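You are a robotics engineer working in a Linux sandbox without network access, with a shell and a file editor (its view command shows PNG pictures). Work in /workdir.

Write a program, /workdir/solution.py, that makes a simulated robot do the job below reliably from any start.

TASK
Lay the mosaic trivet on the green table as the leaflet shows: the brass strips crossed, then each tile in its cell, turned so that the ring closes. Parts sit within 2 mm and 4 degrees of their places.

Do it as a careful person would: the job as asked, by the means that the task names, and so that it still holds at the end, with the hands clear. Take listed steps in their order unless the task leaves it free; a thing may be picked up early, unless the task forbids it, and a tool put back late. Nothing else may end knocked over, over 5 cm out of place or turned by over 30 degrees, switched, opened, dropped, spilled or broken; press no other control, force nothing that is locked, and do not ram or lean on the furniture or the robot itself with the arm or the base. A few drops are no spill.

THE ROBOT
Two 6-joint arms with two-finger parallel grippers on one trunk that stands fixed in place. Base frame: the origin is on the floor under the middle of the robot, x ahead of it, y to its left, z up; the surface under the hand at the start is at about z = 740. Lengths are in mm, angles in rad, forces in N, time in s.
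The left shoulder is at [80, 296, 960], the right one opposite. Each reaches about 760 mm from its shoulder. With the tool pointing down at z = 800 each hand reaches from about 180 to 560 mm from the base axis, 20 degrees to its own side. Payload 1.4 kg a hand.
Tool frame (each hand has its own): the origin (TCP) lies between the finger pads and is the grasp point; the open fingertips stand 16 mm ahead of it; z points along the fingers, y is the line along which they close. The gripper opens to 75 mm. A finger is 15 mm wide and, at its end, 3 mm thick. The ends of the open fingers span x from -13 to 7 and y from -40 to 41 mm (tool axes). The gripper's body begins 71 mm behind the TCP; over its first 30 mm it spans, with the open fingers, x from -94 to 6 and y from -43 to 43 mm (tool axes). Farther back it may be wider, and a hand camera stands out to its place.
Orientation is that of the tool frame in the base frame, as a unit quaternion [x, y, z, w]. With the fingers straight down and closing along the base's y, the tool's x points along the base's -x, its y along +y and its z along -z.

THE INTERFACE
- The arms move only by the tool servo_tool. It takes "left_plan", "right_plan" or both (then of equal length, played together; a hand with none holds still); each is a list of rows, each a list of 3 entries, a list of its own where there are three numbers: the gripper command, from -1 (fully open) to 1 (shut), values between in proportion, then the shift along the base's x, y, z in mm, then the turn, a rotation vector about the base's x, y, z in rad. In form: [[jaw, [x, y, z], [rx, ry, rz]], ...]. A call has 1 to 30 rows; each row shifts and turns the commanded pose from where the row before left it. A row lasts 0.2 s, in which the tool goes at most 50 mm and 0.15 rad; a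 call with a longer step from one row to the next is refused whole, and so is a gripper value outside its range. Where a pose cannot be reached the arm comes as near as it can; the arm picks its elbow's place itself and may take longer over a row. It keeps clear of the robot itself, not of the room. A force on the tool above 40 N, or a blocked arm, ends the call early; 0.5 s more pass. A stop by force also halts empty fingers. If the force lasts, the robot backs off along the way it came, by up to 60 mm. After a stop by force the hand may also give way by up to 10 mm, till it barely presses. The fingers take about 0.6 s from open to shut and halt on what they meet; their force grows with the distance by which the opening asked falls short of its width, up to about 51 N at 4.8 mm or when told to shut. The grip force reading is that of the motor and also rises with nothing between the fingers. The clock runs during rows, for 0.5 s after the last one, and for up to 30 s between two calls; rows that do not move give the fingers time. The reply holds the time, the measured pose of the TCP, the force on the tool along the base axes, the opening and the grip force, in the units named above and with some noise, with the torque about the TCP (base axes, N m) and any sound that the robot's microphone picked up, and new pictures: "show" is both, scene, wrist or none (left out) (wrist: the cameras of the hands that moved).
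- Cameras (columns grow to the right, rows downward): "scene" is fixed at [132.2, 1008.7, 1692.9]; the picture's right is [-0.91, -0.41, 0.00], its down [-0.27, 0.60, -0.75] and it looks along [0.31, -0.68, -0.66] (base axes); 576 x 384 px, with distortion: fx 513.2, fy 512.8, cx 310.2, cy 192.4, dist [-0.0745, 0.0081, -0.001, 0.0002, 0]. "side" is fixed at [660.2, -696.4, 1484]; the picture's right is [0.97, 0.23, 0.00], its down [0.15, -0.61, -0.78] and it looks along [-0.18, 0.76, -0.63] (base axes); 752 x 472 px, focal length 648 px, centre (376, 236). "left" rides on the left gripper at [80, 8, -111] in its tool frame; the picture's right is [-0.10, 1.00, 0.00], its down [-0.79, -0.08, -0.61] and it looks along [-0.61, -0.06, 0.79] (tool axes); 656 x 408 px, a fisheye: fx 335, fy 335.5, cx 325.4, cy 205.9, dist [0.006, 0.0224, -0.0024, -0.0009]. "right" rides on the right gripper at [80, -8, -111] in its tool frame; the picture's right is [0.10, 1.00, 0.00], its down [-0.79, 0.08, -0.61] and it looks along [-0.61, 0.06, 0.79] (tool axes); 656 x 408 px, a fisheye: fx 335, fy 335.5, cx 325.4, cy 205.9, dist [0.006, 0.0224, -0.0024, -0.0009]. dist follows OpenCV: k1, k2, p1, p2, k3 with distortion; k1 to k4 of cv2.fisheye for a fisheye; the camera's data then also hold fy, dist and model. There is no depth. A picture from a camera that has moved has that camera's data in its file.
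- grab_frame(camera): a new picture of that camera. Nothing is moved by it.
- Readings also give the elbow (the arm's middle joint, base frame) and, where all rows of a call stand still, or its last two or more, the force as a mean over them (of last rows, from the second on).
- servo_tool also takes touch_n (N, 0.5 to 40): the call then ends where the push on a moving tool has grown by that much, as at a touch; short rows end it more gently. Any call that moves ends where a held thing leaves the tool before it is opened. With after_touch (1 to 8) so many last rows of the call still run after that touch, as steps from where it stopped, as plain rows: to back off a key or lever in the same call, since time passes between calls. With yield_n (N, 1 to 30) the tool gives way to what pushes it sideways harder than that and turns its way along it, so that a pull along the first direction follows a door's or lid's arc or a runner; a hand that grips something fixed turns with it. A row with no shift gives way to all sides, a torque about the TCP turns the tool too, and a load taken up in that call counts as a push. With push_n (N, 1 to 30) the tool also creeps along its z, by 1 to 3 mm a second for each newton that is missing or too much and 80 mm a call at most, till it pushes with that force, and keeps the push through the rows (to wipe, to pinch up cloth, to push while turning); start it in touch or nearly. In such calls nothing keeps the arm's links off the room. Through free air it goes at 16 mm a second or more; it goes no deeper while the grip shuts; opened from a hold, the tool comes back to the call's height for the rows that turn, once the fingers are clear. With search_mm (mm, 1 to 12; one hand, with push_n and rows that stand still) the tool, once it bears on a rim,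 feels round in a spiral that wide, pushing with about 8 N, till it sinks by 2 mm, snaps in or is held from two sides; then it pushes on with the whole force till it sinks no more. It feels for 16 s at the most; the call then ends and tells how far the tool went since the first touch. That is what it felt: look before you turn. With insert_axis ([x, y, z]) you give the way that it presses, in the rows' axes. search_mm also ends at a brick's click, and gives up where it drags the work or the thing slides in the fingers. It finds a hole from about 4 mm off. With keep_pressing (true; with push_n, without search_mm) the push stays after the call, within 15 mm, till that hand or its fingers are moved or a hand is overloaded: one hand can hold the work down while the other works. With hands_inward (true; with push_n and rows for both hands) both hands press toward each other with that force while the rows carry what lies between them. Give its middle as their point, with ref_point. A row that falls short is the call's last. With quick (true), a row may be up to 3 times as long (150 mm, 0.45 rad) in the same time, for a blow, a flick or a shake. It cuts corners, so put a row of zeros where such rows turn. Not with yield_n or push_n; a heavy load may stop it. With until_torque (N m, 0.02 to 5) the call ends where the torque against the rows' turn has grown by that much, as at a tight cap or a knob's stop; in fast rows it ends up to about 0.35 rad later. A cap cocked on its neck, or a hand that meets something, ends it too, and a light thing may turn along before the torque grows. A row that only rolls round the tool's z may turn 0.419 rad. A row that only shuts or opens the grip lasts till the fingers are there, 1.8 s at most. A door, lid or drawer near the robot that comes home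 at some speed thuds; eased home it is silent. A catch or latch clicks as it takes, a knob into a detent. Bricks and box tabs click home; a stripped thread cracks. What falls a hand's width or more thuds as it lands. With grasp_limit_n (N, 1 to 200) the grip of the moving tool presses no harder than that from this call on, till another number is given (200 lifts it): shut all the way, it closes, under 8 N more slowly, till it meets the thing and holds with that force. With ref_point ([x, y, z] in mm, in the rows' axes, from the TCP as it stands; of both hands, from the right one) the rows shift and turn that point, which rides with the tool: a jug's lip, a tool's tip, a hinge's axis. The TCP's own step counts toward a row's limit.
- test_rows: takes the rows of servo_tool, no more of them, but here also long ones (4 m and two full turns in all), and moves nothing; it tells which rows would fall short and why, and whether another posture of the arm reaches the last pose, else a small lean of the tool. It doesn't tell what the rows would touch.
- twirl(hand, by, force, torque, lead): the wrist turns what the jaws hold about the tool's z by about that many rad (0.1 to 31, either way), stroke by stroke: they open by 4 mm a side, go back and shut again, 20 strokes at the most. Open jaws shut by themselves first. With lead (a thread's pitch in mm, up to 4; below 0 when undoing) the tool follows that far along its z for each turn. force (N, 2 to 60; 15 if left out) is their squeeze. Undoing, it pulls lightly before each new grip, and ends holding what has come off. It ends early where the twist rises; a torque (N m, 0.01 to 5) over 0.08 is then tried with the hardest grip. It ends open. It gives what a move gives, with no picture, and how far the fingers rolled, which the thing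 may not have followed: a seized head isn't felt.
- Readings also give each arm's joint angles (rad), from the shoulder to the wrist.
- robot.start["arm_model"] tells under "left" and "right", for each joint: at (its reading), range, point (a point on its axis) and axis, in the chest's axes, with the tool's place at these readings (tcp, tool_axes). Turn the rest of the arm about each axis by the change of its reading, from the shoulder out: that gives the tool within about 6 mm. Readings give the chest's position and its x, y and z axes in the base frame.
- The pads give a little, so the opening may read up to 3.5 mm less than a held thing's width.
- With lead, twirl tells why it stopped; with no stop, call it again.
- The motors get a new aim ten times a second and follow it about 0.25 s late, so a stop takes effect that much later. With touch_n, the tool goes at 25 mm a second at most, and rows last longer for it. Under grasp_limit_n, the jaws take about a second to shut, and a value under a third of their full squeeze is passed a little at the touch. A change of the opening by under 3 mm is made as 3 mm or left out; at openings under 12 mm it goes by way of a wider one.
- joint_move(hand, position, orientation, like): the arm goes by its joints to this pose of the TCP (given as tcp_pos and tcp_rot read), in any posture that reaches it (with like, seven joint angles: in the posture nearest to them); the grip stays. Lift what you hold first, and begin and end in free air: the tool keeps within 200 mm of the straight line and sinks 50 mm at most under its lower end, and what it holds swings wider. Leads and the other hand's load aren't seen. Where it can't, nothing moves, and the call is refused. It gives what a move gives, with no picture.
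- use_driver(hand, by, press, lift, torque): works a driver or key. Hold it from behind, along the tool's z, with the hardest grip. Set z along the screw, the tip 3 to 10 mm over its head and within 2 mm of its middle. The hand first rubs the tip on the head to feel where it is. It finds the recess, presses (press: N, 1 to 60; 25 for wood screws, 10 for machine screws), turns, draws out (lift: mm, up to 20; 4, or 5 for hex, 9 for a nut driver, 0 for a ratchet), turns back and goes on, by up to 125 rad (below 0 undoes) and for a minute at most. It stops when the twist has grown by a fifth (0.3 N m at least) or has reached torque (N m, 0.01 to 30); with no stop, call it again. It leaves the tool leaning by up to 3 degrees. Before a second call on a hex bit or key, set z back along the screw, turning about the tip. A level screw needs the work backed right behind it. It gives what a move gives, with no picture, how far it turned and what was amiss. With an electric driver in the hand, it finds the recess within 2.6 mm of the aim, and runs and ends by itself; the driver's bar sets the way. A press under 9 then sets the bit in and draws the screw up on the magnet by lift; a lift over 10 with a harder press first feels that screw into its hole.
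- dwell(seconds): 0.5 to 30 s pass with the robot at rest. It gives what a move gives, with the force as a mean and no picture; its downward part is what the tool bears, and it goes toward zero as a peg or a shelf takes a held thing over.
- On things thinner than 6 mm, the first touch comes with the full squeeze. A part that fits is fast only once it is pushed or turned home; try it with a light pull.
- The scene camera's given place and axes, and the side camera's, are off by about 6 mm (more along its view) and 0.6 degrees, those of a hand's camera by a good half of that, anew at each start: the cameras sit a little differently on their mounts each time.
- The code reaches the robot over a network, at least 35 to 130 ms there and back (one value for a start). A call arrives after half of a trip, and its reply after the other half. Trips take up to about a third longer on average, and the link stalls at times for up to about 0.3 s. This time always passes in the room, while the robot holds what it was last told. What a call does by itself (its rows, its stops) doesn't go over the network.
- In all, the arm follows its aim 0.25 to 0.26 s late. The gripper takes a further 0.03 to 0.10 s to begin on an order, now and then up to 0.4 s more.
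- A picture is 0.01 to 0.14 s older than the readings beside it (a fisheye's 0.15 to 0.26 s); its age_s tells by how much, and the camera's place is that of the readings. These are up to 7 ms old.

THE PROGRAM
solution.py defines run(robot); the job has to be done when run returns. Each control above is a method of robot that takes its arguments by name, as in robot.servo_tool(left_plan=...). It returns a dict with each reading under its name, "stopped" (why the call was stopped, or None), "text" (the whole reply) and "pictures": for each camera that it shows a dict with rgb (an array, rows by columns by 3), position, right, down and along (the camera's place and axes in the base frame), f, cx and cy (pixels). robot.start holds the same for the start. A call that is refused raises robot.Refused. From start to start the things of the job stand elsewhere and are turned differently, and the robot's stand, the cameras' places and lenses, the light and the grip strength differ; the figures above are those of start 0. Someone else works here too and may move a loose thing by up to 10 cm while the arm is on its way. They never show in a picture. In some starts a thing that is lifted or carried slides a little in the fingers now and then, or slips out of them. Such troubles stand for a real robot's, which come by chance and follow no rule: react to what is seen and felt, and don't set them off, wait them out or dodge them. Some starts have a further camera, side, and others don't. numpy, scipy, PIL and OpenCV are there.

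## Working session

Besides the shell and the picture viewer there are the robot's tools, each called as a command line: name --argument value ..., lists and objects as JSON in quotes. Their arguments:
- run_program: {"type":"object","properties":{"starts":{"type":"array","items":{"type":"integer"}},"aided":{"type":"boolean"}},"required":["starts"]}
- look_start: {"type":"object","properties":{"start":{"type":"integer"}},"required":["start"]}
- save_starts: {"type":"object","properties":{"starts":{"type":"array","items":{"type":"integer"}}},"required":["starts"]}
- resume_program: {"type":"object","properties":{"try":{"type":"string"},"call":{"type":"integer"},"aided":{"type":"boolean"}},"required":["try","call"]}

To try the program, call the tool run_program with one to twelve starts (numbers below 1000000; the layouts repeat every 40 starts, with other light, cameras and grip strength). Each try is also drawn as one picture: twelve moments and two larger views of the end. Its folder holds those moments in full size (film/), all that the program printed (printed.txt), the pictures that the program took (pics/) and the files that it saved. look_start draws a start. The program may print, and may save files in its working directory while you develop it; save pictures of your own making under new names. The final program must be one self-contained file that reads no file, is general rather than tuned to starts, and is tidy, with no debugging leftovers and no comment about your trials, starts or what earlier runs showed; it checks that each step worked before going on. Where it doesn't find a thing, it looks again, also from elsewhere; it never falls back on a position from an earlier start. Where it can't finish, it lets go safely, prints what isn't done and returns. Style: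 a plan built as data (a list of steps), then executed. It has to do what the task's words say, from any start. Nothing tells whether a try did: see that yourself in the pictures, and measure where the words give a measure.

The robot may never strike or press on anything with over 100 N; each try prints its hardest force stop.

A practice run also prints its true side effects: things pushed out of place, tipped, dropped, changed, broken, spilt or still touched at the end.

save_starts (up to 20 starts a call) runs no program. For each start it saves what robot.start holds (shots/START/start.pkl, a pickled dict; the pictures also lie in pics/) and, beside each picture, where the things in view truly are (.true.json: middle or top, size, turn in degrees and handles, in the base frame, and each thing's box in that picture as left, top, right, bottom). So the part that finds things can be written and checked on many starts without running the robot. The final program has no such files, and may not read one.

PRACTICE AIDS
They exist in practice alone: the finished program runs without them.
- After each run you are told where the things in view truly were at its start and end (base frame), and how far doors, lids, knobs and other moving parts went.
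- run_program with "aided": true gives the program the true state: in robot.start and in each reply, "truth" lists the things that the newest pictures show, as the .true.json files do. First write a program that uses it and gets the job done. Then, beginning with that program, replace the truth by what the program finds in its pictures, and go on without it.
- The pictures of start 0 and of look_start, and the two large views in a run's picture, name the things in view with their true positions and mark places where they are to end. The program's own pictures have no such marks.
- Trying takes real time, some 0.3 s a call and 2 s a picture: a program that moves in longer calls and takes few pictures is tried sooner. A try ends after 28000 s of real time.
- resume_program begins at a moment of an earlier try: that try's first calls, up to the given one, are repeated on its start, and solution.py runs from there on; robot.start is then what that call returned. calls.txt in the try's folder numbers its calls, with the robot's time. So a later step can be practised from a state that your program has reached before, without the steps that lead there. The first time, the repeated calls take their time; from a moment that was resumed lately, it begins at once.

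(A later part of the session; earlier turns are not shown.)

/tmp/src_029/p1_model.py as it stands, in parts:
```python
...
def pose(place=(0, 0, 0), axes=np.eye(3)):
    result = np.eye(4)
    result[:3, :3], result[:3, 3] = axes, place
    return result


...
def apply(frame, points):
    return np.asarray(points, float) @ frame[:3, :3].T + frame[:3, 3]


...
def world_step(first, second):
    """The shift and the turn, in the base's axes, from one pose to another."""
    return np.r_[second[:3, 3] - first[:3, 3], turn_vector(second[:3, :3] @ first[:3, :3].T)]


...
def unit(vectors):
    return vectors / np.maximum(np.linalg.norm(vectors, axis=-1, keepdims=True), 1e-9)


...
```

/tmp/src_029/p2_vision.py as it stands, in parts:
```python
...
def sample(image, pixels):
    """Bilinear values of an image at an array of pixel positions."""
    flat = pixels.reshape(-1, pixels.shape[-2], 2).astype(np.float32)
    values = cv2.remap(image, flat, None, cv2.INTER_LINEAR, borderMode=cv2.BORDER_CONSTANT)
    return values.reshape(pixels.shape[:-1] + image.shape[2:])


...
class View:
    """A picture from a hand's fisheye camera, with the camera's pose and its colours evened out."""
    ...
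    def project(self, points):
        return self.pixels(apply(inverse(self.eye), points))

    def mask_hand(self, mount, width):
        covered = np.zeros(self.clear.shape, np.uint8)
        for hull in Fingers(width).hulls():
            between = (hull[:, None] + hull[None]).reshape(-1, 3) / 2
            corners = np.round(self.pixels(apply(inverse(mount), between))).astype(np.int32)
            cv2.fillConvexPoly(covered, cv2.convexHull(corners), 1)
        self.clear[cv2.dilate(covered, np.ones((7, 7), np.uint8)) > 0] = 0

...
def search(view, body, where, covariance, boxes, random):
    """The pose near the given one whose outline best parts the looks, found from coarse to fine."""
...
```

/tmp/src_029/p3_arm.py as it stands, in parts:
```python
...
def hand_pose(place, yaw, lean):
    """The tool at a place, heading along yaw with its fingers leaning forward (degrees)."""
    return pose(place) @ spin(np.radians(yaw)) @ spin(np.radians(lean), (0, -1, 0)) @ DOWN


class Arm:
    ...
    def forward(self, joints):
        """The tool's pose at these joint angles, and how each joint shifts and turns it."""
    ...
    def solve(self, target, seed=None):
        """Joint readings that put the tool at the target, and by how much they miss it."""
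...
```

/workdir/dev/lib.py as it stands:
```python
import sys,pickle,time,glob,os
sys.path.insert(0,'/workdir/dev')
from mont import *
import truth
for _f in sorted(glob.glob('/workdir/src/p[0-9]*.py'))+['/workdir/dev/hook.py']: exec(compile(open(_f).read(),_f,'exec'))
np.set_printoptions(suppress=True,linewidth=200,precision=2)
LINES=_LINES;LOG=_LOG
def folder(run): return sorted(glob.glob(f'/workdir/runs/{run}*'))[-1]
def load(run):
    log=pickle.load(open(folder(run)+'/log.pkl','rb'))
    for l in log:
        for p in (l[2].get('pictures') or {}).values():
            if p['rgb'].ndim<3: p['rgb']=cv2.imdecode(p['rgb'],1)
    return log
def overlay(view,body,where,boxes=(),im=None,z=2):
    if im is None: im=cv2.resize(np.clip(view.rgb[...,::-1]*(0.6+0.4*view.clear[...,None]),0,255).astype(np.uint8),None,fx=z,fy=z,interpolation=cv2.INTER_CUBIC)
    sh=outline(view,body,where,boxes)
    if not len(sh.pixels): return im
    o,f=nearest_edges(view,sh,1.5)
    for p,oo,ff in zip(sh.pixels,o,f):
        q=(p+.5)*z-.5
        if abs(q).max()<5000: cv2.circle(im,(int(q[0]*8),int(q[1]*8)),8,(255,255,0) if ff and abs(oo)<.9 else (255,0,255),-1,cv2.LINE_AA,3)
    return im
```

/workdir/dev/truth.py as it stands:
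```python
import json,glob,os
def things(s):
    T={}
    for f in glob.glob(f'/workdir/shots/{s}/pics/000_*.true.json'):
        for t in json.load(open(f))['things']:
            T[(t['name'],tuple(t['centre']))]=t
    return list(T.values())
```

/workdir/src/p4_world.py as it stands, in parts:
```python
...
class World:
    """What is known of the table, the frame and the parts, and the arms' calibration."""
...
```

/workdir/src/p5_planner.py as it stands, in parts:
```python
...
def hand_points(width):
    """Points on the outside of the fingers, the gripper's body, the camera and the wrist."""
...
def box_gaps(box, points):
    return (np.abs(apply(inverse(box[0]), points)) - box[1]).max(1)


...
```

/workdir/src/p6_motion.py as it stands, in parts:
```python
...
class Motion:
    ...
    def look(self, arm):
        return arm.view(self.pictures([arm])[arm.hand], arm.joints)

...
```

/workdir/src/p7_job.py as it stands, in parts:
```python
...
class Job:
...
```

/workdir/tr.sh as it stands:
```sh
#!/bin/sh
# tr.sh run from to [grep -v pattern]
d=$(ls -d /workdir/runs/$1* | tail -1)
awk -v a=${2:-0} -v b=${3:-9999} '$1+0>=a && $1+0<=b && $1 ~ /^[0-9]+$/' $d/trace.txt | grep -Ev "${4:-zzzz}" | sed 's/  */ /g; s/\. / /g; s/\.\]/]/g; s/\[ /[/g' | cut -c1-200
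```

```bash
cd /workdir/dev; cat > /tmp/a.py <<'E'
from lib import *
import pickle
xs=np.arange(140,215,1.);zs=np.arange(745,880,1.)
tot={0:np.zeros((len(xs),len(zs))),1:np.zeros((len(xs),len(zs)))}
for run in ('030_start9','030_start5','030_start10'):
    FA=pickle.load(open(folder(run)+'/fitargs.pkl','rb')); L=load(run)
    seen={}
    for f in FA: seen[f['origin'][:2]]=f
    cnt=0
    for (n,hand),f in seen.items():
        e=f['eye']
        if e[0,3]>330 or n is None: continue
        v=View(L[n][2]['pictures'][hand],e); v.mask_hand(f['origin'][2],f['origin'][3])
        ys=e[1,3]+np.linspace(-150,150,31)
        P=np.stack(np.broadcast_arrays(xs[:,None,None],ys[None,None,:],zs[None,:,None]),3)
        px=v.project(P); px2=v.project(P+(1.5,0,0)); d=unit(px2-px)*2.5
        sh=px.shape
        dark=v.look('dark')
        a=sample(dark,(px-d).reshape(-1,31,2)); b=sample(dark,(px+d).reshape(-1,31,2)); c=sample(v.clear,px.reshape(-1,31,2))
        s=(np.tanh(a-b)*c).sum(1).reshape(sh[:2])/31
        if s.max()>.3:
            i,j=np.unravel_index(s.argmax(),s.shape)
            tot[int(e[0,3]>175)]+=s; cnt+=1
            best=[(z,xs[s[:,int(z-745)].argmax()]) for z in (770,800,830,860)]
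            if cnt<25: print(run,n,hand,e[:3,3].round(),'%.2f'%s.max(),best)
for k,s in tot.items():
    i,j=np.unravel_index(s.argmax(),s.shape); print(k,xs[i],zs[j],s.max())
E
PYTHONPATH=.:$PYTHONPATH python /tmp/a.py | sed 's/np.float64//g'
```

```text
030_start9 16 left [ 222.  123. 1030.] 0.38 [(770, (154.0)), (800, (161.0)), (830, (169.0)), (860, (177.0))]
030_start9 2 right [ 214. -109. 1032.] 0.39 [(770, (152.0)), (800, (159.0)), (830, (166.0)), (860, (173.0))]
030_start9 166 right [ 190.  -64. 1033.] 0.89 [(770, (154.0)), (800, (158.0)), (830, (162.0)), (860, (167.0))]
030_start9 180 left [ 191.   66. 1029.] 0.81 [(770, (156.0)), (800, (160.0)), (830, (164.0)), (860, (169.0))]
030_start9 197 left [306.   4. 921.] 0.40 [(770, (149.0)), (800, (160.0)), (830, (196.0)), (860, (197.0))]
030_start9 200 left [321.  53. 874.] 0.33 [(770, (143.0)), (800, (167.0)), (830, (198.0)), (860, (156.0))]
030_start9 373 left [127. 120. 909.] 0.72 [(770, (203.0)), (800, (205.0)), (830, (183.0)), (860, (162.0))]
030_start9 374 left [127. 120. 909.] 0.72 [(770, (205.0)), (800, (205.0)), (830, (183.0)), (860, (162.0))]
030_start9 378 right [ 249. -174. 1033.] 0.42 [(770, (148.0)), (800, (160.0)), (830, (171.0)), (860, (183.0))]
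030_start9 392 left [ 256.  177. 1028.] 0.41 [(770, (150.0)), (800, (162.0)), (830, (174.0)), (860, (186.0))]
030_start9 396 right [133.  94. 918.] 0.86 [(770, (205.0)), (800, (190.0)), (830, (176.0)), (860, (161.0))]
030_start9 397 right [133.  94. 918.] 0.87 [(770, (205.0)), (800, (190.0)), (830, (176.0)), (860, (161.0))]
030_start9 401 right [ 223. -115. 1028.] 0.39 [(770, (152.0)), (800, (160.0)), (830, (168.0)), (860, (177.0))]
030_start9 415 left [ 225.  121. 1025.] 0.37 [(770, (152.0)), (800, (160.0)), (830, (169.0)), (860, (177.0))]
030_start9 419 left [129. 120. 906.] 0.63 [(770, (140.0)), (800, (205.0)), (830, (183.0)), (860, (162.0))]
030_start9 420 left [129. 120. 906.] 0.65 [(770, (140.0)), (800, (205.0)), (830, (183.0)), (860, (162.0))]
030_start9 424 right [ 189.  -63. 1033.] 0.88 [(770, (154.0)), (800, (158.0)), (830, (162.0)), (860, (166.0))]
030_start9 438 left [ 194.   65. 1028.] 0.78 [(770, (156.0)), (800, (160.0)), (830, (165.0)), (860, (168.0))]
030_start9 442 right [127.  94. 915.] 0.71 [(770, (214.0)), (800, (197.0)), (830, (179.0)), (860, (161.0))]
030_start9 443 right [127.  94. 915.] 0.72 [(770, (214.0)), (800, (197.0)), (830, (179.0)), (860, (161.0))]
030_start9 447 right [ 250. -170. 1030.] 0.43 [(770, (149.0)), (800, (161.0)), (830, (173.0)), (860, (184.0))]
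030_start9 461 left [ 257.  177. 1028.] 0.41 [(770, (150.0)), (800, (163.0)), (830, (175.0)), (860, (187.0))]
030_start9 465 left [132. 116. 905.] 0.75 [(770, (146.0)), (800, (201.0)), (830, (181.0)), (860, (162.0))]
030_start9 466 left [132. 116. 905.] 0.74 [(770, (146.0)), (800, (201.0)), (830, (181.0)), (860, (162.0))]
030_start5 2 right [ 211. -116. 1030.] 0.40 [(770, (156.0)), (800, (162.0)), (830, (168.0)), (860, (174.0))]
030_start5 16 left [ 232.  120. 1035.] 0.41 [(770, (153.0)), (800, (161.0)), (830, (170.0)), (860, (180.0))]
030_start5 75 right [ 248. -170. 1031.] 0.43 [(770, (151.0)), (800, (163.0)), (830, (174.0)), (860, (185.0))]
030_start5 89 left [ 251.  172. 1031.] 0.43 [(770, (151.0)), (800, (161.0)), (830, (173.0)), (860, (185.0))]
030_start5 114 right [ 173. -108.  891.] 0.33 [(770, (161.0)), (800, (164.0)), (830, (167.0)), (860, (170.0))]
030_start5 143 left [286. 320. 894.] 0.40 [(770, (166.0)), (800, (195.0)), (830, (207.0)), (860, (142.0))]
030_start5 147 left [285. 292. 848.] 0.35 [(770, (180.0)), (800, (214.0)), (830, (150.0)), (860, (140.0))]
030_start5 248 left [268.  29. 893.] 0.32 [(770, (172.0)), (800, (165.0)), (830, (198.0)), (860, (213.0))]
030_start10 2 right [ 219. -121. 1032.] 0.40 [(770, (153.0)), (800, (159.0)), (830, (168.0)), (860, (175.0))]
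030_start10 16 left [ 217.  115. 1032.] 0.39 [(770, (155.0)), (800, (161.0)), (830, (169.0)), (860, (175.0))]
030_start10 71 right [ 192.  -56. 1029.] 0.90 [(770, (157.0)), (800, (162.0)), (830, (165.0)), (860, (170.0))]
030_start10 85 left [ 192.   59. 1033.] 0.90 [(770, (156.0)), (800, (160.0)), (830, (164.0)), (860, (168.0))]
030_start10 247 left [254. -12. 878.] 0.33 [(770, (154.0)), (800, (165.0)), (830, (199.0)), (860, (204.0))]
030_start10 346 right [ 254. -167. 1030.] 0.43 [(770, (150.0)), (800, (162.0)), (830, (173.0)), (860, (186.0))]
030_start10 360 left [ 252.  170. 1034.] 0.43 [(770, (150.0)), (800, (161.0)), (830, (173.0)), (860, (184.0))]
030_start10 402 right [315. -38. 902.] 0.33 [(770, (152.0)), (800, (162.0)), (830, (207.0)), (860, (197.0))]
0 214.0 772.0 4.74192161555402
1 159.0 796.0 15.651504744077101
```

```bash
cd /workdir; cat build.sh; ls dev; cat > dev/ex20.py <<'E'
def _run(robot):
    job = Job(robot)
    out = []
    for arm in job.arms[1:]:
        for y in (-300, -150, 0, 100, 200):
            for z in (752, 792, 900):
                for yaw, lean in ((0, 0), (0, -20), (0, 20), (90, 0), (90, 25), (-90, 0), (130, 20), (130, 0), (180, 0), (45, 0), (-45, 0)):
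                    if z != 752 and (yaw, lean) not in ((0, 0), (90, 0), (130, 20)): continue
                    t = hand_pose((290, y, z), yaw, lean)
                    j, miss = arm.solve(t)
                    if miss > 1: continue
                    rows, last = [], arm.reading
                    for s in (0.33, 0.66, 1):
                        p = arm.forward(arm.joints + s * (j - arm.joints))[0]
                        if s < 1: p[2, 3] = max(p[2, 3], 900); p[0, 3] = max(p[0, 3], 300)
                        st = world_step(last, p); last = p
                        rows.append([-0.7, st[:3].tolist(), st[3:].tolist()])
                    rows += [[-0.7, [-6, 0, 0], [0, 0, 0]]] * 27
                    r = robot.test_rows(**{arm.hand + "_plan": rows})
                    out.append((arm.hand, y, z, yaw, lean, r["text"]))
    print(out[0][-1][:600]); print(out[20][-1][:600])
    _pickle.dump(out, open("probe.pkl", "wb"))
E
./build.sh dev dev/ex20.py
```

```text
#!/bin/sh
cd /workdir
if [ "$1" = final ]; then cat src/p*.py | grep -v '#D$' > solution.py; else cat src/p*.py dev/hook.py $2 > solution.py; fi
python -m py_compile solution.py && wc -l solution.py
base.py
bench.py
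cal.pkl
cal2.pkl
cam.py
ed.py
ex1.py
ex10.py
ex11.py
ex12.py
ex13.py
ex2.py
ex3.py
ex4.py
ex5.py
ex6.py
ex7.py
ex8.py
ex9.py
fing.pkl
fing.py
fing2.py
fit0.py
fit1.pkl
fit1.py
forces.py
gaps.py
hook.py
lagdata.py
lay.py
lib.py
mont.py
pics.py
pics2.py
poses005.pkl
relief.py
replay.py
sv.py
t.py
t10.py
t11.py
t12.py
t13.py
t14.py
t15.py
t16.py
t17.py
t18.py
t2.py
t20.py
t21.py
t22.py
t23.py
t24.py
t25.py
t26.py
t27.py
t28.py
t3.py
t30.py
t31.py
t32.py
t33.py
t34.py
t35.py
t36.py
t4.py
t5.py
t6.py
t7.py
t8.py
t9.py
top.py
truth.py
v1.py
v2.py
world.py
2181 solution.py
```

run_program --starts '[8]' --aided true

```text
start 8: the program ran to its end; ended at 7 s after 62 calls; force stops 0; side effects: none; picture: runs/031_start8/film.png
truly, at the start (base frame, mm): brass strip middle [389.0, -305.0, 745.0], turned 16.0 degrees; brass strip middle [594.0, -290.0, 745.0], turned 169.0 degrees; brass strip middle [416.0, -198.0, 753.0], turned -6.0 degrees; brass strip middle [413.0, -234.0, 753.0], turned -6.0 degrees; blue mosaic tile middle [552.0, -137.0, 746.0], turned -103.0 degrees; orange mosaic tile middle [736.0, 279.0, 746.0], turned -57.0 degrees; green mosaic tile middle [502.0, 211.0, 746.0], turned -69.0 degrees; red mosaic tile middle [667.0, -14.0, 746.0], turned 157.0 degrees; black mosaic tile middle [258.0, 171.0, 746.0], turned 76.0 degrees; teal mosaic tile middle [386.0, 321.0, 746.0], turned -17.0 degrees; yellow mosaic tile middle [638.0, -149.0, 746.0], turned 155.0 degrees; purple mosaic tile middle [605.0, 171.0, 746.0], turned -49.0 degrees; brown mosaic tile middle [274.0, 29.0, 746.0], turned -40.0 degrees; strip holder middle [418.0, -180.0, 747.0], turned -96.0 degrees; trivet frame middle [505.0, 10.0, 751.0], turned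 -90.0 degrees; amber carafe middle [420.0, -380.0, 774.0], turned -90.0 degrees
truly, at the end (base frame, mm): brass strip middle [389.0, -305.0, 745.0], turned 16.0 degrees; brass strip middle [594.0, -290.0, 745.0], turned 169.0 degrees; brass strip middle [416.0, -198.0, 753.0], turned -6.0 degrees; brass strip middle [413.0, -234.0, 753.0], turned -6.0 degrees; blue mosaic tile middle [552.0, -137.0, 746.0], turned -103.0 degrees; orange mosaic tile middle [736.0, 279.0, 746.0], turned -57.0 degrees; green mosaic tile middle [502.0, 211.0, 746.0], turned -69.0 degrees; red mosaic tile middle [667.0, -14.0, 746.0], turned 157.0 degrees; black mosaic tile middle [258.0, 171.0, 746.0], turned 76.0 degrees; teal mosaic tile middle [386.0, 321.0, 746.0], turned -17.0 degrees; yellow mosaic tile middle [638.0, -149.0, 746.0], turned 155.0 degrees; purple mosaic tile middle [605.0, 171.0, 746.0], turned -49.0 degrees; brown mosaic tile middle [274.0, 29.0, 746.0], turned -40.0 degrees; strip holder middle [418.0, -180.0, 747.0], turned -96.0 degrees; trivet frame middle [505.0, 10.0, 751.0], turned -90.0 degrees; amber carafe middle [420.0, -380.0, 774.0], turned -90.0 degrees
right hand would fall short: row 10, 11, 12, 13, 14, 15, 16, 17, 18, 19, 20, 21, 22, 23, 24, 25, 26, 27, 28, 29, 30 (row 10: the arm would meet the robot's body; short by 5.0 mm and 0.0 rad; no clear posture reaches the last pose from here)
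right hand would fall short: row 15, 16, 17, 18, 19, 20, 21, 22, 23, 24, 25, 26, 27, 28, 29, 30 (row 15: the arm would meet the robot's body; short by 8.0 mm and 0.0 rad; no clear posture reaches the last pose from here)
calls 63 pictures 4 cpu 1
```

```bash
cd /workdir/dev; cat > /tmp/a.py <<'E'
from lib import *
import pickle,re
out=pickle.load(open(folder('031_start8')+'/probe.pkl','rb'))
L=load('031_start8'); w=World(L[0][2]); arm=w.arms['right']
for hand,y,z,yaw,lean,t in out:
    m=re.search(r'\(row (\d+): ([^;]*); short by ([\d.]+)',t)
    if not m: print(y,z,yaw,lean,'ok',t[:60]); continue
    r=int(m.group(1)); x=290-6*(r-3)+float(m.group(3))
    T=hand_pose((x,y,z),yaw,lean); j,_=arm.solve(T)
    P=apply(T,hand_points(64))
    g=box_gaps((pose((0,0,826)),np.array([159,500,36.])),P)
    wrist=T[:3,3]-167*T[:3,2]
    print(y,z,yaw,lean,'row',r,'x %.0f'%x,m.group(2)[:34],'gap %.0f'%g.min(),g.argmin()%16,'wrist',wrist.round(),j.round(2))
E
PYTHONPATH=.:$PYTHONPATH python /tmp/a.py
```

```text
-300 752 0 0 row 10 x 253 the arm would meet the robot's bod gap 2 14 wrist [ 253. -300.  919.] [0.   0.34 2.5  0.3  1.57 0.  ]
-300 752 0 -20 row 26 x 155 the arm would meet the robot's bod gap -1 13 wrist [ 212. -300.  909.] [0.   0.43 2.59 0.46 1.57 0.  ]
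-300 752 0 20 row 3 x 320 the arm would meet the robot's bod gap 39 14 wrist [ 263. -300.  909.] [ 0.    0.29  2.58 -0.08  1.57  0.  ]
-300 752 90 0 row 14 x 227 the arm would meet the robot's bod gap 12 7 wrist [ 227. -300.  919.] [ 0.26  0.17  2.77  0.2   1.57 -1.31]
-300 752 90 25 row 14 x 227 the arm would meet the robot's bod gap 12 7 wrist [ 227. -371.  903.] [-0.18  0.16  2.75  0.31  1.14 -1.77]
-300 752 -90 0 row 14 x 227 the arm would meet the robot's bod gap 12 7 wrist [ 227. -300.  919.] [-0.26  0.17  2.77  0.2   1.57  1.31]
-300 752 45 0 row 14 x 227 the arm would meet the robot's bod gap -6 14 wrist [ 227. -300.  919.] [ 0.16  0.24  2.66  0.24  1.57 -0.63]
-300 752 -45 0 row 13 x 235 the arm would meet the robot's bod gap -5 14 wrist [ 235. -300.  919.] [-0.15  0.27  2.62  0.25  1.57  0.64]
-300 792 0 0 row 18 x 208 the arm would meet the robot's bod gap 30 13 wrist [ 208. -300.  959.] [0.   0.03 2.64 0.47 1.57 0.  ]
-300 792 90 0 row 14 x 227 the arm would meet the robot's bod gap 12 7 wrist [ 227. -300.  959.] [ 0.26 -0.04  2.72  0.47  1.57 -1.31]
-300 900 0 0 row 17 x 213 the arm would meet the robot's bod gap 48 0 wrist [ 213. -300. 1067.] [ 0.   -0.24  2.36  1.03  1.57  0.  ]
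-300 900 90 0 row 21 x 191 the arm would meet the robot's bod gap 22 0 wrist [ 191. -300. 1067.] [ 0.32 -0.51  2.52  1.13  1.57 -1.25]
-150 752 0 0 row 10 x 254 the arm would meet the robot's bod gap 3 14 wrist [ 254. -150.  919.] [0.56 0.45 2.31 0.38 1.57 0.56]
-150 752 0 -20 row 26 x 156 the arm would meet the robot's bod gap -1 13 wrist [ 213. -150.  909.] [0.66 0.52 2.39 0.51 1.36 0.63]
-150 752 0 20 row 3 x 319 the arm would meet the robot's bod gap 38 14 wrist [ 262. -150.  909.] [0.55 0.4  2.39 0.05 1.75 0.52]
-150 752 90 0 row 14 x 227 the arm would meet the robot's bod gap 12 7 wrist [ 227. -150.  919.] [ 0.86  0.39  2.42  0.33  1.57 -0.71]
-150 752 90 25 row 14 x 227 the arm would meet the robot's bod gap 12 7 wrist [ 227. -221.  903.] [ 0.62  0.2   2.71 -0.04  1.22 -0.9 ]
-150 752 -90 0 row 10 x 255 joint 6 at its end (1 is at the sh gap 40 7 wrist [ 255. -150.  919.] [0.49 0.3  2.57 0.27 1.57 2.06]
-150 752 130 20 row 10 x 256 the arm would meet the robot's bod gap 23 11 wrist [ 293. -194.  909.] [ 0.59  0.35  2.44  0.38  1.22 -1.69]
-150 752 130 0 row 7 x 272 the arm would meet the robot's bod gap 20 11 wrist [ 272. -150.  919.] [ 0.79  0.4   2.41  0.34  1.57 -1.48]
-150 752 45 0 row 15 x 226 the arm would meet the robot's bod gap -6 14 wrist [ 226. -150.  919.] [ 0.74  0.42  2.37  0.35  1.57 -0.04]
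-150 752 -45 0 row 13 x 235 the arm would meet the robot's bod gap -5 14 wrist [ 235. -150.  919.] [0.52 0.34 2.5  0.3  1.57 1.31]
-150 792 0 0 row 24 x 171 the arm would meet the robot's bod gap 6 6 wrist [ 171. -150.  959.] [0.77 0.11 2.55 0.48 1.57 0.77]
-150 792 90 0 row 14 x 227 the arm would meet the robot's bod gap 12 7 wrist [ 227. -150.  959.] [ 0.86  0.24  2.39  0.51  1.57 -0.71]
-150 792 130 20 row 12 x 240 the arm would meet the robot's bod gap 29 11 wrist [ 277. -194.  949.] [ 0.63  0.16  2.46  0.54  1.22 -1.64]
-150 900 0 0 ok every row is in reach
-150 900 90 0 ok every row is in reach
-150 900 130 20 ok every row is in reach
0 752 0 0 row 10 x 254 the arm would meet the robot's bod gap 3 14 wrist [254.   0. 919.] [0.9  0.72 1.81 0.61 1.57 0.9 ]
0 752 0 -20 row 26 x 156 the arm would meet the robot's bod gap -1 13 wrist [213.   0. 909.] [1.   0.76 1.88 0.7  1.28 0.97]
0 752 0 20 row 3 x 393 the arm would meet the other arm gap 112 14 wrist [336.   0. 909.] [0.76 0.82 1.61 0.45 1.81 0.73]
0 752 90 0 row 3 x 442 the arm would meet the other arm gap 227 7 wrist [442.   0. 919.] [ 0.73  1.23  0.81  1.1   1.57 -0.84]
0 752 90 25 row 14 x 227 the arm would meet the robot's bod gap 12 7 wrist [227. -71. 903.] [ 1.02  0.48  2.27  0.01  1.35 -0.51]
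0 752 130 20 row 10 x 255 the arm would meet the robot's bod gap 22 11 wrist [292. -44. 909.] [ 0.95  0.61  2.    0.44  1.23 -1.3 ]
0 752 130 0 row 3 x 444 the arm would meet the other arm gap 192 11 wrist [444.   0. 919.] [ 0.75  1.08  1.1   0.96  1.57 -1.52]
0 752 45 0 row 3 x 433 the arm would meet the other arm gap 193 14 wrist [433.   0. 919.] [ 0.69  1.29  0.69  1.17  1.57 -0.1 ]
0 752 -45 0 row 13 x 235 the arm would meet the robot's bod gap -5 14 wrist [235.   0. 919.] [0.92 0.6  2.04 0.5  1.57 1.7 ]
0 792 0 0 row 3 x 347 the arm would meet the other arm gap 96 14 wrist [347.   0. 959.] [0.74 0.84 1.39 0.91 1.57 0.74]
0 792 90 0 row 3 x 404 the arm would meet the other arm gap 189 7 wrist [404.   0. 959.] [ 0.79  1.01  1.07  1.06  1.57 -0.79]
0 792 130 20 row 12 x 240 the arm would meet the robot's bod gap 29 11 wrist [277. -44. 949.] [ 0.99  0.47  2.01  0.55  1.24 -1.26]
0 900 0 0 ok every row is in reach
0 900 90 0 row 3 x 323 the arm would meet the other arm gap 108 7 wrist [ 323.    0. 1067.] [ 0.92  0.66  1.26  1.22  1.57 -0.65]
0 900 130 20 ok every row is in reach
100 752 0 0 row 2 x 331 the arm would meet the other arm gap 80 14 wrist [331. 100. 919.] [0.9  1.19 0.88 1.07 1.57 0.9 ]
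100 752 0 -20 row 2 x 331 the arm would meet the other arm gap 121 14 wrist [388. 100. 909.] [0.82 1.46 0.4  1.54 1.32 0.81]
100 752 0 20 row 2 x 325 the arm would meet the other arm gap 44 14 wrist [268. 100. 909.] [1.01 0.95 1.35 0.65 1.87 0.98]
100 752 90 0 row 2 x 357 the arm would meet the other arm gap 142 7 wrist [357. 100. 919.] [ 0.98  1.43  0.4   1.31  1.57 -0.59]
100 752 90 25 row 2 x 301 the arm would meet the other arm gap 86 7 wrist [301.  29. 903.] [ 0.99  0.81  1.64  0.32  1.34 -0.53]
100 752 130 20 row 2 x 320 the arm would meet the other arm gap 87 11 wrist [357.  56. 909.] [ 0.96  0.98  1.29  0.78  1.23 -1.29]
100 752 130 0 row 2 x 343 the arm would meet the other arm gap 91 11 wrist [343. 100. 919.] [ 1.04  1.16  0.95  1.03  1.57 -1.23]
100 752 180 0 row 2 x 333 the arm would meet the other arm gap 80 11 wrist [333. 100. 919.] [ 1.06  0.97  1.32  0.85  1.58 -2.06]
100 752 45 0 row 2 x 347 the arm would meet the other arm gap 107 14 wrist [347. 100. 919.] [0.94 1.43 0.4  1.31 1.57 0.15]
100 752 -45 0 row 2 x 305 the arm would meet the other arm gap 65 14 wrist [305. 100. 919.] [0.93 0.97 1.33 0.85 1.57 1.71]
100 792 0 0 row 2 x 333 the arm would meet the other arm gap 82 14 wrist [333. 100. 959.] [0.9  1.15 0.81 1.19 1.57 0.9 ]
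100 792 90 0 row 2 x 360 the arm would meet the other arm gap 145 7 wrist [360. 100. 959.] [ 0.98  1.35  0.4   1.37  1.57 -0.6 ]
100 792 130 20 row 2 x 317 the arm would meet the other arm gap 84 11 wrist [354.  56. 949.] [ 0.97  0.9   1.26  0.88  1.23 -1.28]
100 900 0 0 row 2 x 341 the arm would meet the other arm gap 138 13 wrist [ 341.  100. 1067.] [0.89 1.14 0.4  1.54 1.57 0.89]
100 900 130 20 row 2 x 318 the arm would meet the other arm gap 109 8 wrist [ 355.   56. 1057.] [ 0.97  0.82  0.98  1.25  1.23 -1.29]
200 752 0 20 row 2 x 415 the arm would meet the other arm gap 134 14 wrist [358. 200. 909.] [0.97 1.44 0.4  0.96 1.85 0.92]
200 752 90 25 row 2 x 395 the arm would meet the other arm gap 180 7 wrist [395. 129. 903.] [ 0.95  1.44  0.4   0.9   1.32 -0.57]
200 752 130 20 row 2 x 404 the arm would meet the other arm gap 171 11 wrist [441. 156. 909.] [ 0.95  1.43  0.4   1.06  1.24 -1.28]
200 752 180 0 row 1 x 305 the arm would meet the other arm gap 52 11 wrist [305. 200. 919.] [ 1.19  1.43  0.4   1.3   1.57 -1.96]
```

```bash
cd /workdir/dev; cat > /tmp/a.py <<'E'
from lib import *
L=load('030_start5')
for i in range(58,76):
    name,k,r=L[i]
    t=[l for l in r['text'].split('\n') if 'reach' in l or 'block' in l or 'stop' in l]
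    print(i,[ (a,len(k[a])) for a in k if 'plan' in a],np.round(r['left_tcp_pos']),np.round(r['right_tcp_pos']),np.round(r['left_wrist_force']),np.round(r['right_wrist_force']),r['stopped'],[x[:200] for x in t])
E
PYTHONPATH=.:$PYTHONPATH python /tmp/a.py; cd ..; ./tr.sh 030_start5 16 70 'frame sup|strip\?' | cut -c1-200
```

```text
58 [('right_plan', 1)] [272. 380. 937.] [510.  -6. 783.] [ 0.  0. -0.] [-1. -1. -0.] None []
59 [('right_plan', 5)] [272. 380. 937.] [511.  -6. 804.] [-1. -0. -0.] [-0. -1. -1.] None []
60 [('right_plan', 6)] [272. 380. 937.] [513.  -6. 838.] [-0. -0. -0.] [2. 0. 0.] None []
61 [('right_plan', 20)] [272. 380. 937.] [275. 156. 783.] [ 1.  0. -0.] [ 0. -0. -1.] None []
62 [('right_plan', 13)] [272. 380. 937.] [279. 163. 763.] [ 0. -0. -0.] [-1. -0.  2.] None []
63 [('right_plan', 2)] [272. 380. 937.] [280. 163. 763.] [-1. -0. -0.] [-1.  0. -0.] None []
64 [('right_plan', 1)] [272. 380. 937.] [280. 163. 763.] [1. 1. 0.] [-1. -1.  1.] None []
65 [('right_plan', 6)] [272. 380. 937.] [282. 164. 793.] [ 0. -0.  0.] [-2. -1. -1.] None []
66 [('right_plan', 1)] [272. 380. 937.] [282. 166. 794.] [ 0.  0. -0.] [ 1.  1. -0.] None []
67 [('left_plan', 20), ('right_plan', 20)] [284. 171. 903.] [252.  28. 850.] [1. 0. 2.] [ 0.  2. -2.] None ['left hand out of reach, approached as far as the arm can: row 11 (row 11: the arm would meet the other arm; short by 8.0 mm and 0.0 rad)']
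68 [('left_plan', 1), ('right_plan', 1)] [284. 171. 903.] [252.  28. 850.] [2. 2. 1.] [-2. -0. -1.] None []
69 [('left_plan', 15), ('right_plan', 15)] [315. 196. 905.] [266.  77. 835.] [-0.  0.  0.] [-2. -2.  0.] None ['right hand out of reach, approached as far as the arm can: row 3 (row 3: the arm would meet the other arm; short by 6.0 mm and 0.035 rad)']
70 [('left_plan', 1), ('right_plan', 1)] [315. 196. 905.] [266.  77. 834.] [-0. -1. -0.] [ 0. -1.  1.] None []
71 [('left_plan', 24), ('right_plan', 24)] [315. 195. 906.] [266.  77. 835.] [1. 0. 0.] [ 0. -0.  0.] stopped in row 1 (left hand): the arm was blocked (arm near the other arm); the commanded pose is now the measured one ['left hand out of reach, approached as far as the arm can: row 1 (row 1: the arm would meet the other arm; short by 21.0 mm and 0.105 rad)', 'right hand out of reach, approached as far as the arm can: row 1 (row 1: the arm would meet the other arm; short by 12.0 mm and 0.07 rad)', 'stops so far: 1', 'stopped in row 1 (left hand): the arm was blocked (arm near the other arm); the commanded pose is now the measured one']
72 [('left_plan', 12)] [314. 196. 905.] [266.  77. 835.] [-0.  1. -0.] [0. 0. 0.] None ['stops so far: 1']
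73 [('right_plan', 12)] [314. 196. 905.] [266.  77. 836.] [ 0. -0. -0.] [-1. -1.  0.] None ['right hand out of reach, approached as far as the arm can: row 1 (row 1: the arm would meet the other arm; short by 4.0 mm and 0.017 rad)', 'stops so far: 1']
74 [('left_plan', 8), ('right_plan', 8)] [316. 236. 897.] [ 288. -130.  908.] [ 1.  0. -0.] [-1.  0. -1.] None ['stops so far: 1']
75 [('left_plan', 1), ('right_plan', 1)] [316. 237. 897.] [ 288. -130.  908.] [0. 0. 1.] [ 1.  0. -1.] None ['stops so far: 1']
 16 frame 6 [482.5 6.9 751.9] -0.20780132733325204 [59.3 18.3 -6.8 -17.1]
 16 strips [[467.0, -198.0, 745.0], [466.0, -235.0, 745.0], [465.0, -122.0, 746.0], [461.0, -161.0, 752.0]]
 16 tiles {'black': [437.0, 291.0, 744.0], 'orange': [545.0, 288.0, 746.0], 'red': [628.0, -296.0, 745.0], 'purple': [602.0, 183.0, 746.0], 'teal': [356.0, 154.0, 747.0], 'green': [486.0, 185.0, 744.0
 16 errors [array([-3., 11., -3., 29., 5., -47., 7., -3., 3]), array([-3., 7., -16., -38., 3., 10., -13., -3., 1])]
 16 STEP lower strip near the handle
 19 side 0.78 0.79
 19 side sup 0.78 vis 1.00 notch 1.88 [456.2 -125.7 752.3] [0.3 0.8]
 19 move brass strip right cost 6.0 True lean 28 back 8 twist 0 from [456 -126] to [509 7]
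 22 part sup 0.79 vis 1.00 [2.6 3.4 0.2] [0 -0.9 -0.2]
 24 glide [1 5 -1 2 -2 0] [-1 0.1 -2 ] [0 0 0 0 0 0]
 25 touch 1.4 [2.3 1.3 1.4]
 26 part sup 0.66 vis 1.00 [4.8 0.1 0.6] [0 -2.8 -0.8]
 26 align [-2.4 1.3 -3.3 0.9]
 27 glide [1 -0 -1 -1 3 -0] [0.5 0.4 0.5] [-0 -3 1 -1 1 -0]
 27 align [0.5 0.4 0.5 -0 ]
 28 width 1.7
 31 held sup 0.86 vis 0.39 [1.3 0 0 ] [0 0.1 -0.4]
 32 glide [1 7 -12 7 3 2] [0.4 0.4 -0.7] [-0 -1 0 -0 -0 -0]
 33 align [-1.4 -1 -1.1 -0.3]
 34 glide [-1 1 -8 7 0 3] [0.4 -0.3 1.2] [-1 -5 7 -4 -2 -1]
 34 went lead [0.1 2.2 4.2] [0.4 1.7 9.2] [3.5 0.1 -0.2] [-0 -1] 1.7
 35 glide [-3 -23 5 -15 -7 4] [5.8 2.7 11.8] [-1 -5 7 -4 -2 -1]
 35 went lead [6 0.3 4.3] [6.2 0.1 6.1] [1.3 -1.4 -0.3] [-0 -1] 1.7
 38 held sup 0.79 vis 0.38 [0.8 0.4 0.3] [0 0.7 0.2]
 39 glide [2 8 1 2 3 -1] [-2.2 -0.6 -4.8] [-1 -5 7 -4 -2 -1]
 40 align [-0.2 2.2 -3.8 0.2]
 41 glide [-1 8 -4 1 -0 4] [-0.5 -0.6 -3.1] [-2 -8 7 -5 -3 -1]
 41 align [-0.6 1 -2.9 -0.2]
 42 glide [-2 -1 -8 -1 -6 -0] [2.4 1.3 3.2] [-2 -10 7 -5 -3 -2]
 42 went lead [2.6 4.1 5.5] [2.5 3.5 11.4] [4.1 -0.3 0 ] [-0 -1] 1.7
 43 glide [-2 -14 -16 3 -10 2] [5.5 3.6 12 ] [-2 -10 7 -5 -3 -2]
 43 went lead [5.8 1.1 4.6] [5.8 0.9 6.4] [1.2 -1 -0.1] [-0 -1] 1.7
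 46 held sup 0.79 vis 0.38 [0.5 -0.1 0 ] [0 0.1 -0.1]
 47 glide [-1 -1 3 -1 1 -0] [0 -0.9 -0.3] [-2 -10 7 -5 -3 -2]
 48 align [-0.2 0.3 0.1 0 ]
 49 glide [-4 -5 -6 4 -2 -1] [2.4 -0.6 4.2] [-1 -10 7 -5 -3 -2]
 49 went lead [2.4 2.1 6.9] [2.5 1.6 12.4] [3.8 -0.3 -0.1] [-0 -1] 1.7
 50 glide [-3 -13 -16 -3 -9 -2] [7.3 3.7 12.1] [-1 -10 7 -5 -3 -2]
 50 went lead [7.8 1.3 4.5] [7.6 1.1 6.5] [1.3 -1.4 0.1] [-0 -1] 1.7
 53 held sup 0.89 vis 0.38 [0.4 -0.3 0.1] [0 0.1 -0.2]
 54 glide [-1 -0 -5 4 1 -3] [1.2 -0.4 1.5] [-1 -10 7 -5 -3 -2]
 55 align [-1 -1.6 1.7 0 ]
 56 glide [-2 -1 5 -1 -0 -2] [-0.2 -1.2 -0.6] [-1 -10 8 -6 -3 -1]
 56 align [-1.2 0.3 -0.6 -0 ]
 57 glide [-2 -12 3 -2 -4 -1] [1.7 0.6 5.9] [-1 -10 7 -5 -3 -1]
 57 went lead [2 3.3 8.4] [1.8 2.8 14.1] [4 -0.5 0 ] [-0 -1] 1.7
 59 TROUBLE the brass strip doesn't go in
 62 glide [-3 -22 -3 -15 -5 2] [4.9 7.7 13.1] [-0 -5 4 -3 -1 -1]
```

```bash
cd /workdir; python dev/pics2.py 030s5:31,36,44,51 c=2 z=1; sed -n 60,135p src/p1_model.py; grep -n "class Frame" -A62 src/p1_model.py
```

```text
AHEAD, LEFT, UP = np.eye(3)


def turn(vector):
    return cv2.Rodrigues(np.asarray(vector, float))[0]


def turn_vector(matrix):
    return Rotation.from_matrix(matrix).as_rotvec()


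def pose(place=(0, 0, 0), axes=np.eye(3)):
    result = np.eye(4)
    result[:3, :3], result[:3, 3] = axes, place
    return result


def spin(angle, axis=UP):
    return pose(axes=turn(np.multiply(axis, angle)))


def inverse(frame):
    return pose(-frame[:3, :3].T @ frame[:3, 3], frame[:3, :3].T)


def apply(frame, points):
    return np.asarray(points, float) @ frame[:3, :3].T + frame[:3, 3]


def stepped(frame, step):
    """The pose after a shift and a turn in its own axes."""
    return frame @ pose(step[:3], turn(step[3:]))


def step_between(first, second):
    relative = inverse(first) @ second
    return np.r_[relative[:3, 3], turn_vector(relative[:3, :3])]


def world_step(first, second):
    """The shift and the turn, in the base's axes, from one pose to another."""
    return np.r_[second[:3, 3] - first[:3, 3], turn_vector(second[:3, :3] @ first[:3, :3].T)]


def heading(frame):
    return np.arctan2(frame[1, 0], frame[0, 0])


def uppermost(frame):
    """The quarter turns about a pose's x that make its z point most nearly up."""
    return spin(np.pi / 2 * round(np.arctan2(-frame[2, 1], frame[2, 2]) / (np.pi / 2)), AHEAD)


def levelled(frame):
    return pose(frame[:3, 3]) @ spin(heading(frame)) @ inverse(uppermost(frame))


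def unit(vectors):
    return vectors / np.maximum(np.linalg.norm(vectors, axis=-1, keepdims=True), 1e-9)


def squared_up(axes):
    left, _, right = np.linalg.svd(np.asarray(axes, float))
    return left @ right


def spread(shift, tilt, yaw, height=None):
    """Covariance of a pose in its own axes, from standard deviations in mm and degrees."""
    turns = np.radians([tilt, tilt, yaw])
    return np.diag(np.r_[shift, shift, shift if height is None else height, turns] ** 2)


def in_axes(covariance, axes):
    """A pose's covariance, rewritten for other axes (the columns of the given matrix)."""
    both = np.kron(np.eye(2), axes)
254:class Frame:
255-    """The trivet's frame, with whatever has been seated in it."""
256-    wall_half = np.array([(WALL_OUTER - WALL_INNER) / 2, WALL_OUTER, WALL_HEIGHT / 2])
257-    walls = [spin(quarter * np.pi / 2) @ pose(((WALL_OUTER + WALL_INNER) / 2, 0, WALL_HEIGHT / 2))
258-             for quarter in range(4)]
259-
260-    def __init__(self):
261-        self.pose = None
262-        self.parts = []
263-
264-    def take_in(self, part, seat):
265-        part.seat = seat
266-        self.parts.append(part)
267-
268-    def handle(self):
269-        return self.pose @ pose((HANDLE_MIDDLE - 10, 0, 0)), np.array([HANDLE_RADIUS + 10, HANDLE_RADIUS, WALL_HEIGHT])
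270-
271-    def boxes(self):
272-        return ([(wall, self.wall_half) for wall in self.walls]
273-                + [(part.seat, part.half) for part in self.parts])
274-
275-    def edges(self, eye):
276-        found = []
277-        for wall in self.walls:
278-            edges = box_outline(self.wall_half, apply(inverse(wall), eye), "dark", (0, 44, 0), 0.9)
279-            outer, sideways = edges.points[:, 0] > 0, np.abs(edges.points[:, 1])
280-            at_handle = (wall is self.walls[0]) & (sideways < HANDLE_RADIUS)
281-            keep = np.where(outer, (edges.points[:, 2] > 0) & ~at_handle,
282-                            (sideways < WALL_INNER - 3) & (np.abs(sideways - PITCH / 2) > 4))
283-            edges = edges._replace(looks=np.where(outer, "dark", "grey"))
284-            found.append(carried(chosen(edges, keep), wall))
285-        found += [carried(PATTERN_EDGES[part.pattern], part.seat)
286-                  for part in self.parts if isinstance(part, Tile)]
287-        edges = joined(found)
288-        cores = [(wall, self.wall_half - 0.95) for wall in self.walls]
289-        return chosen(edges, ~hidden_by(cores + self.boxes()[4:], eye, edges.points))
290-
291-
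292-class Fingers:
293-    """The two fingers in the tool's axes. Corners are given for a finger whose pad is at y = 0."""
294-    tip_inner, tip_outer, tip_far = (6.3, 0, 16), (6.3, 2.6, 16), (-5.3, 0, 16)
295-    waist, shoulder, heel = (6.3, 7.45, -11.3), (6.4, 23.7, -50.6), (-54.8, 1.8, -39.5)
296-
297-    def __init__(self, width):
298-        self.width = width
299-
300-    def mirrored(self, points):
301-        one = np.asarray(points, float) + (0, self.width / 2, 0)
302-        return one, one * (1, -1, 1)
303-
304-    def edges(self, eye):
305-        one = joined([edge_line((6.3, 0.9, 15.8), (6.3, 1.9, 15.8), -UP, "dark", 1, 3.0),
306-                      edge_line(self.tip_outer, self.waist, (0, -1, 0), "dark", 12),
307-                      chosen(edge_line(self.waist, self.shoulder, (0, -1, 0), "dark", 16), slice(1, 13)),
308-                      chosen(edge_line(self.tip_far, self.heel, (0, 1, 0), "dark", 24), slice(1, 20))])
309-        one = carried(one, pose((0, self.width / 2, 0)))
310-        return joined([one, carried(one, np.diag([1.0, -1.0, 1.0, 1.0]))])
311-
312-    def hulls(self):
313-        """Convex pieces that together cover the fingers and the gripper's body."""
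314-        tip = [self.tip_inner, self.tip_outer, self.tip_far, self.waist, (6.3, 0, -11), (-30, 0, -11)]
315-        root = [self.waist, (6.3, 0, -11), (-30, 0, -11), self.shoulder, (7, 26, -62), (7, 0, -62),
316-                (-75, 0, -62)]
```

View /workdir/view/a.png

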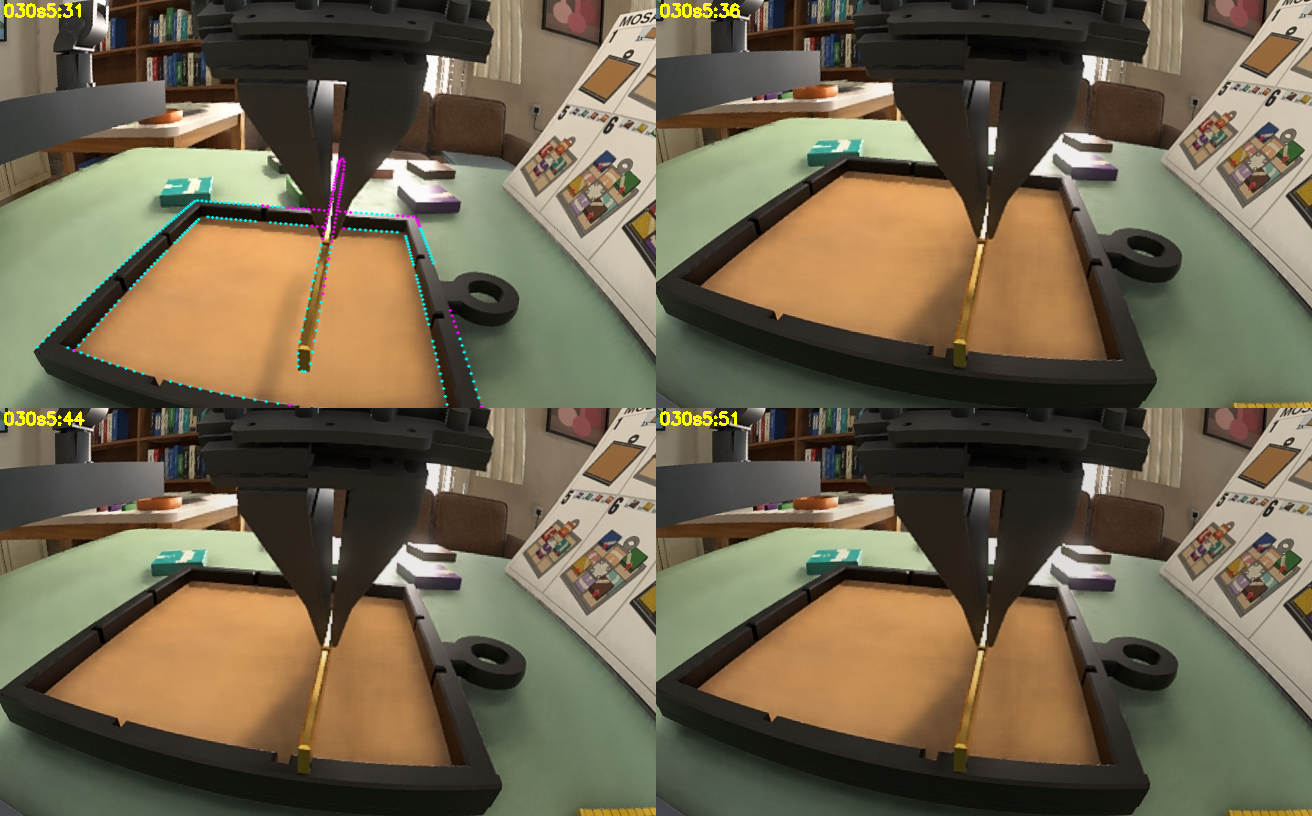

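```bash
cd /workdir; sed -n 1,58p src/p1_model.py; cd dev; cat > /tmp/a.py <<'E'
from lib import *
L=load('030_start5')
ims=[]
for n in (31,36,38,44,51,58):
    im=L[n][2]['pictures']['right']['rgb'][270:408,220:400,::-1]
    im=(255*(im/255.)**0.6).astype(np.uint8)
    ims.append(cv2.resize(im,None,fx=3,fy=3,interpolation=cv2.INTER_CUBIC))
cv2.imwrite('../view/a.png',cv2.vconcat([cv2.hconcat(ims[:3]),cv2.hconcat(ims[3:])]))
E
PYTHONPATH=.:$PYTHONPATH python /tmp/a.py; cd ..; grep -h "went lead" runs/030_start10/trace.txt | head -14; grep -E "move|TROUBLE" runs/030_start10/trace.txt | head
```

```text
"""Lay the mosaic trivet: cross the brass strips in the frame, then set the nine tiles.

The hand cameras do all the seeing. Models of the frame, the parts and the fingers are
fitted to the edges in their pictures, and the frame doubles as the target on which the
arms are calibrated. Lengths are in mm and angles in rad unless a name says otherwise.
"""
from collections import namedtuple
from itertools import islice, product

import cv2
import numpy as np
from scipy import ndimage
from scipy.linalg import block_diag
from scipy.spatial.transform import Rotation

# ---------------------------------------------------------------------------- the job

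# Places are given in the frame's axes: origin in the middle of the cork, x to the handle.
PITCH = 54.0
CORK_HEIGHT = 12.0
WALL_HEIGHT = 10.0
WALL_INNER, WALL_OUTER = 80.0, 89.0
HANDLE_MIDDLE, HANDLE_RADIUS = 118.0, 20.0
TILE_HALF = np.array([25.0, 25.0, 6.5])
STRIP_HALF = np.array([83.5, 1.5, 5.0])
STONE = 49.0 / 13

# The white stones of each pattern; the top row lies toward the tile's x, the left toward its y.
PATTERNS = {
    "centre": ("....#####....", ".#..#####..#.", "..#.#####.#..", "...#######...",
               "#############", "#############", "#############", "#############",
               "#############", "...#######...", "..#.#####.#..", ".#..#####..#.",
               "....#####...."),
    "edge": (".............", ".............", ".............", "..#########..",
             "#############", "#############", "##.........##", ".............",
             "......#......", "......#......", "......#......", ".....###.....",
             ".....###....."),
    "corner": (".............", ".............", ".............", ".............",
               ".............", "##...........", "###..........", "####.........",
               ".####........", "..####.......", "...####......", "....####.....",
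               ".....###....."),
}
CELLS = {"centre": (0, 0), "edge": (1, 0), "corner": (1, -1)}

# Each tile's pattern, the quarter turns that take it to its cell, and its colour.
TILES = {
    "black": ("centre", 0, (48, 48, 52)),
    "orange": ("edge", 0, (215, 115, 45)),
    "red": ("edge", 1, (185, 55, 50)),
    "purple": ("edge", 2, (110, 65, 145)),
    "teal": ("edge", 3, (50, 150, 150)),
    "green": ("corner", 0, (75, 150, 65)),
    "blue": ("corner", 1, (70, 100, 175)),
    "yellow": ("corner", 2, (215, 180, 55)),
    "brown": ("corner", 3, (112, 72, 52)),
}
TABLE_COLOUR = np.array([140.0, 165.0, 135.0])

 35     went lead [1.2 4.3 5.2] [ 1.1  3.8 10.6] [ 3.7 -0.5 -0. ] [-0. -1.] 1.7
 36     went lead [4.5 2.  6.4] [4.9 1.9 8.4] [ 1.3 -1.2 -0.4] [-0. -1.] 1.7
 43     went lead [1.1 3.8 6.1] [ 1.1  3.4 10.9] [ 3.3 -0.2  0. ] [-0. -1.] 1.7
 44     went lead [ 4.5 -0.6  4.2] [ 4.5 -0.7  4.6] [ 0.2 -1.  -0.1] [-0. -1.] 1.7
 51     went lead [2.5 4.  4.6] [2.3 3.5 9.9] [ 3.7 -0.3  0.1] [-0. -1.] 1.7
 52     went lead [ 4.5 -0.1  2.7] [ 4.4 -0.2  3.3] [ 0.4 -1.   0. ] [-0. -1.] 1.7
 59     went lead [0.4 3.8 4. ] [0.3 3.3 9.2] [ 3.6 -0.1  0.1] [-0. -1.] 1.7
 60     went lead [5.  1.2 6.4] [5.2 1.2 7.5] [ 0.8 -0.7 -0.2] [-0. -1.] 1.7
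123     went lead [ 1.3 -4.6  2.8] [ 1.3 -4.1  8.2] [-3.7 -0.4  0. ] [0. 1.] 1.7
124     went lead [ 0.7  1.7 -0.4] [1.  1.8 0.2] [-0.4 -0.1  0.2] [0. 1.] 1.7
153     went lead [-0.4  0.9  3.5] [-0.4  0.4  8.3] [ 3.3 -0.2  0. ] [-0. -1.] 1.9
154     went lead [ 0.5 -1.2 -0.2] [ 0.6 -1.3  0.6] [ 0.5 -0.4 -0. ] [-0. -1.] 1.9
176     went lead [3.7 0.  3.1] [ 3.2 -0.2  8.4] [-0.  -3.6 -0.1] [-1.  0.] 1.9
177     went lead [-0.7  1.2 -1.2] [-0.8  1.2 -0.2] [ 0.3 -0.7  0. ] [-1.  0.] 1.9
 19   move brass strip right cost 4.8 True lean 20 back 12 twist 0 from [ 445. -184.] to [508. -41.]
 62 TROUBLE the brass strip doesn't go in
 88   move brass strip left cost 4.5 False lean 5 back 14 twist 0 from [412. 122.] to [375.  60.]
106   move brass strip left cost 2.3 True lean 35 back 6 twist 0 from [375.  61.] to [507. -41.]
137   move brass strip right cost 3.6 True lean -0 back 14 twist 0 from [ 436. -341.] to [453. -41.]
160   move brass strip right cost 7.6 True lean 10 back 14 twist 0 from [ 444. -255.] to [480. -14.]
186   move brass strip right cost 3.6 True lean 10 back 14 twist 0 from [ 442. -292.] to [480. -68.]
212   move black tile right cost 7.0 True lean 10 back 0 twist 0 from [ 308. -103.] to [481. -41.]
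230   move purple tile left cost 16.5 False lean 41 back 0 twist 0 from [694. 272.] to [ 305. -120.]
244   move purple tile left cost 6.9 True lean 20 back 0 twist 0 from [ 307. -120.] to [427. -40.]
```

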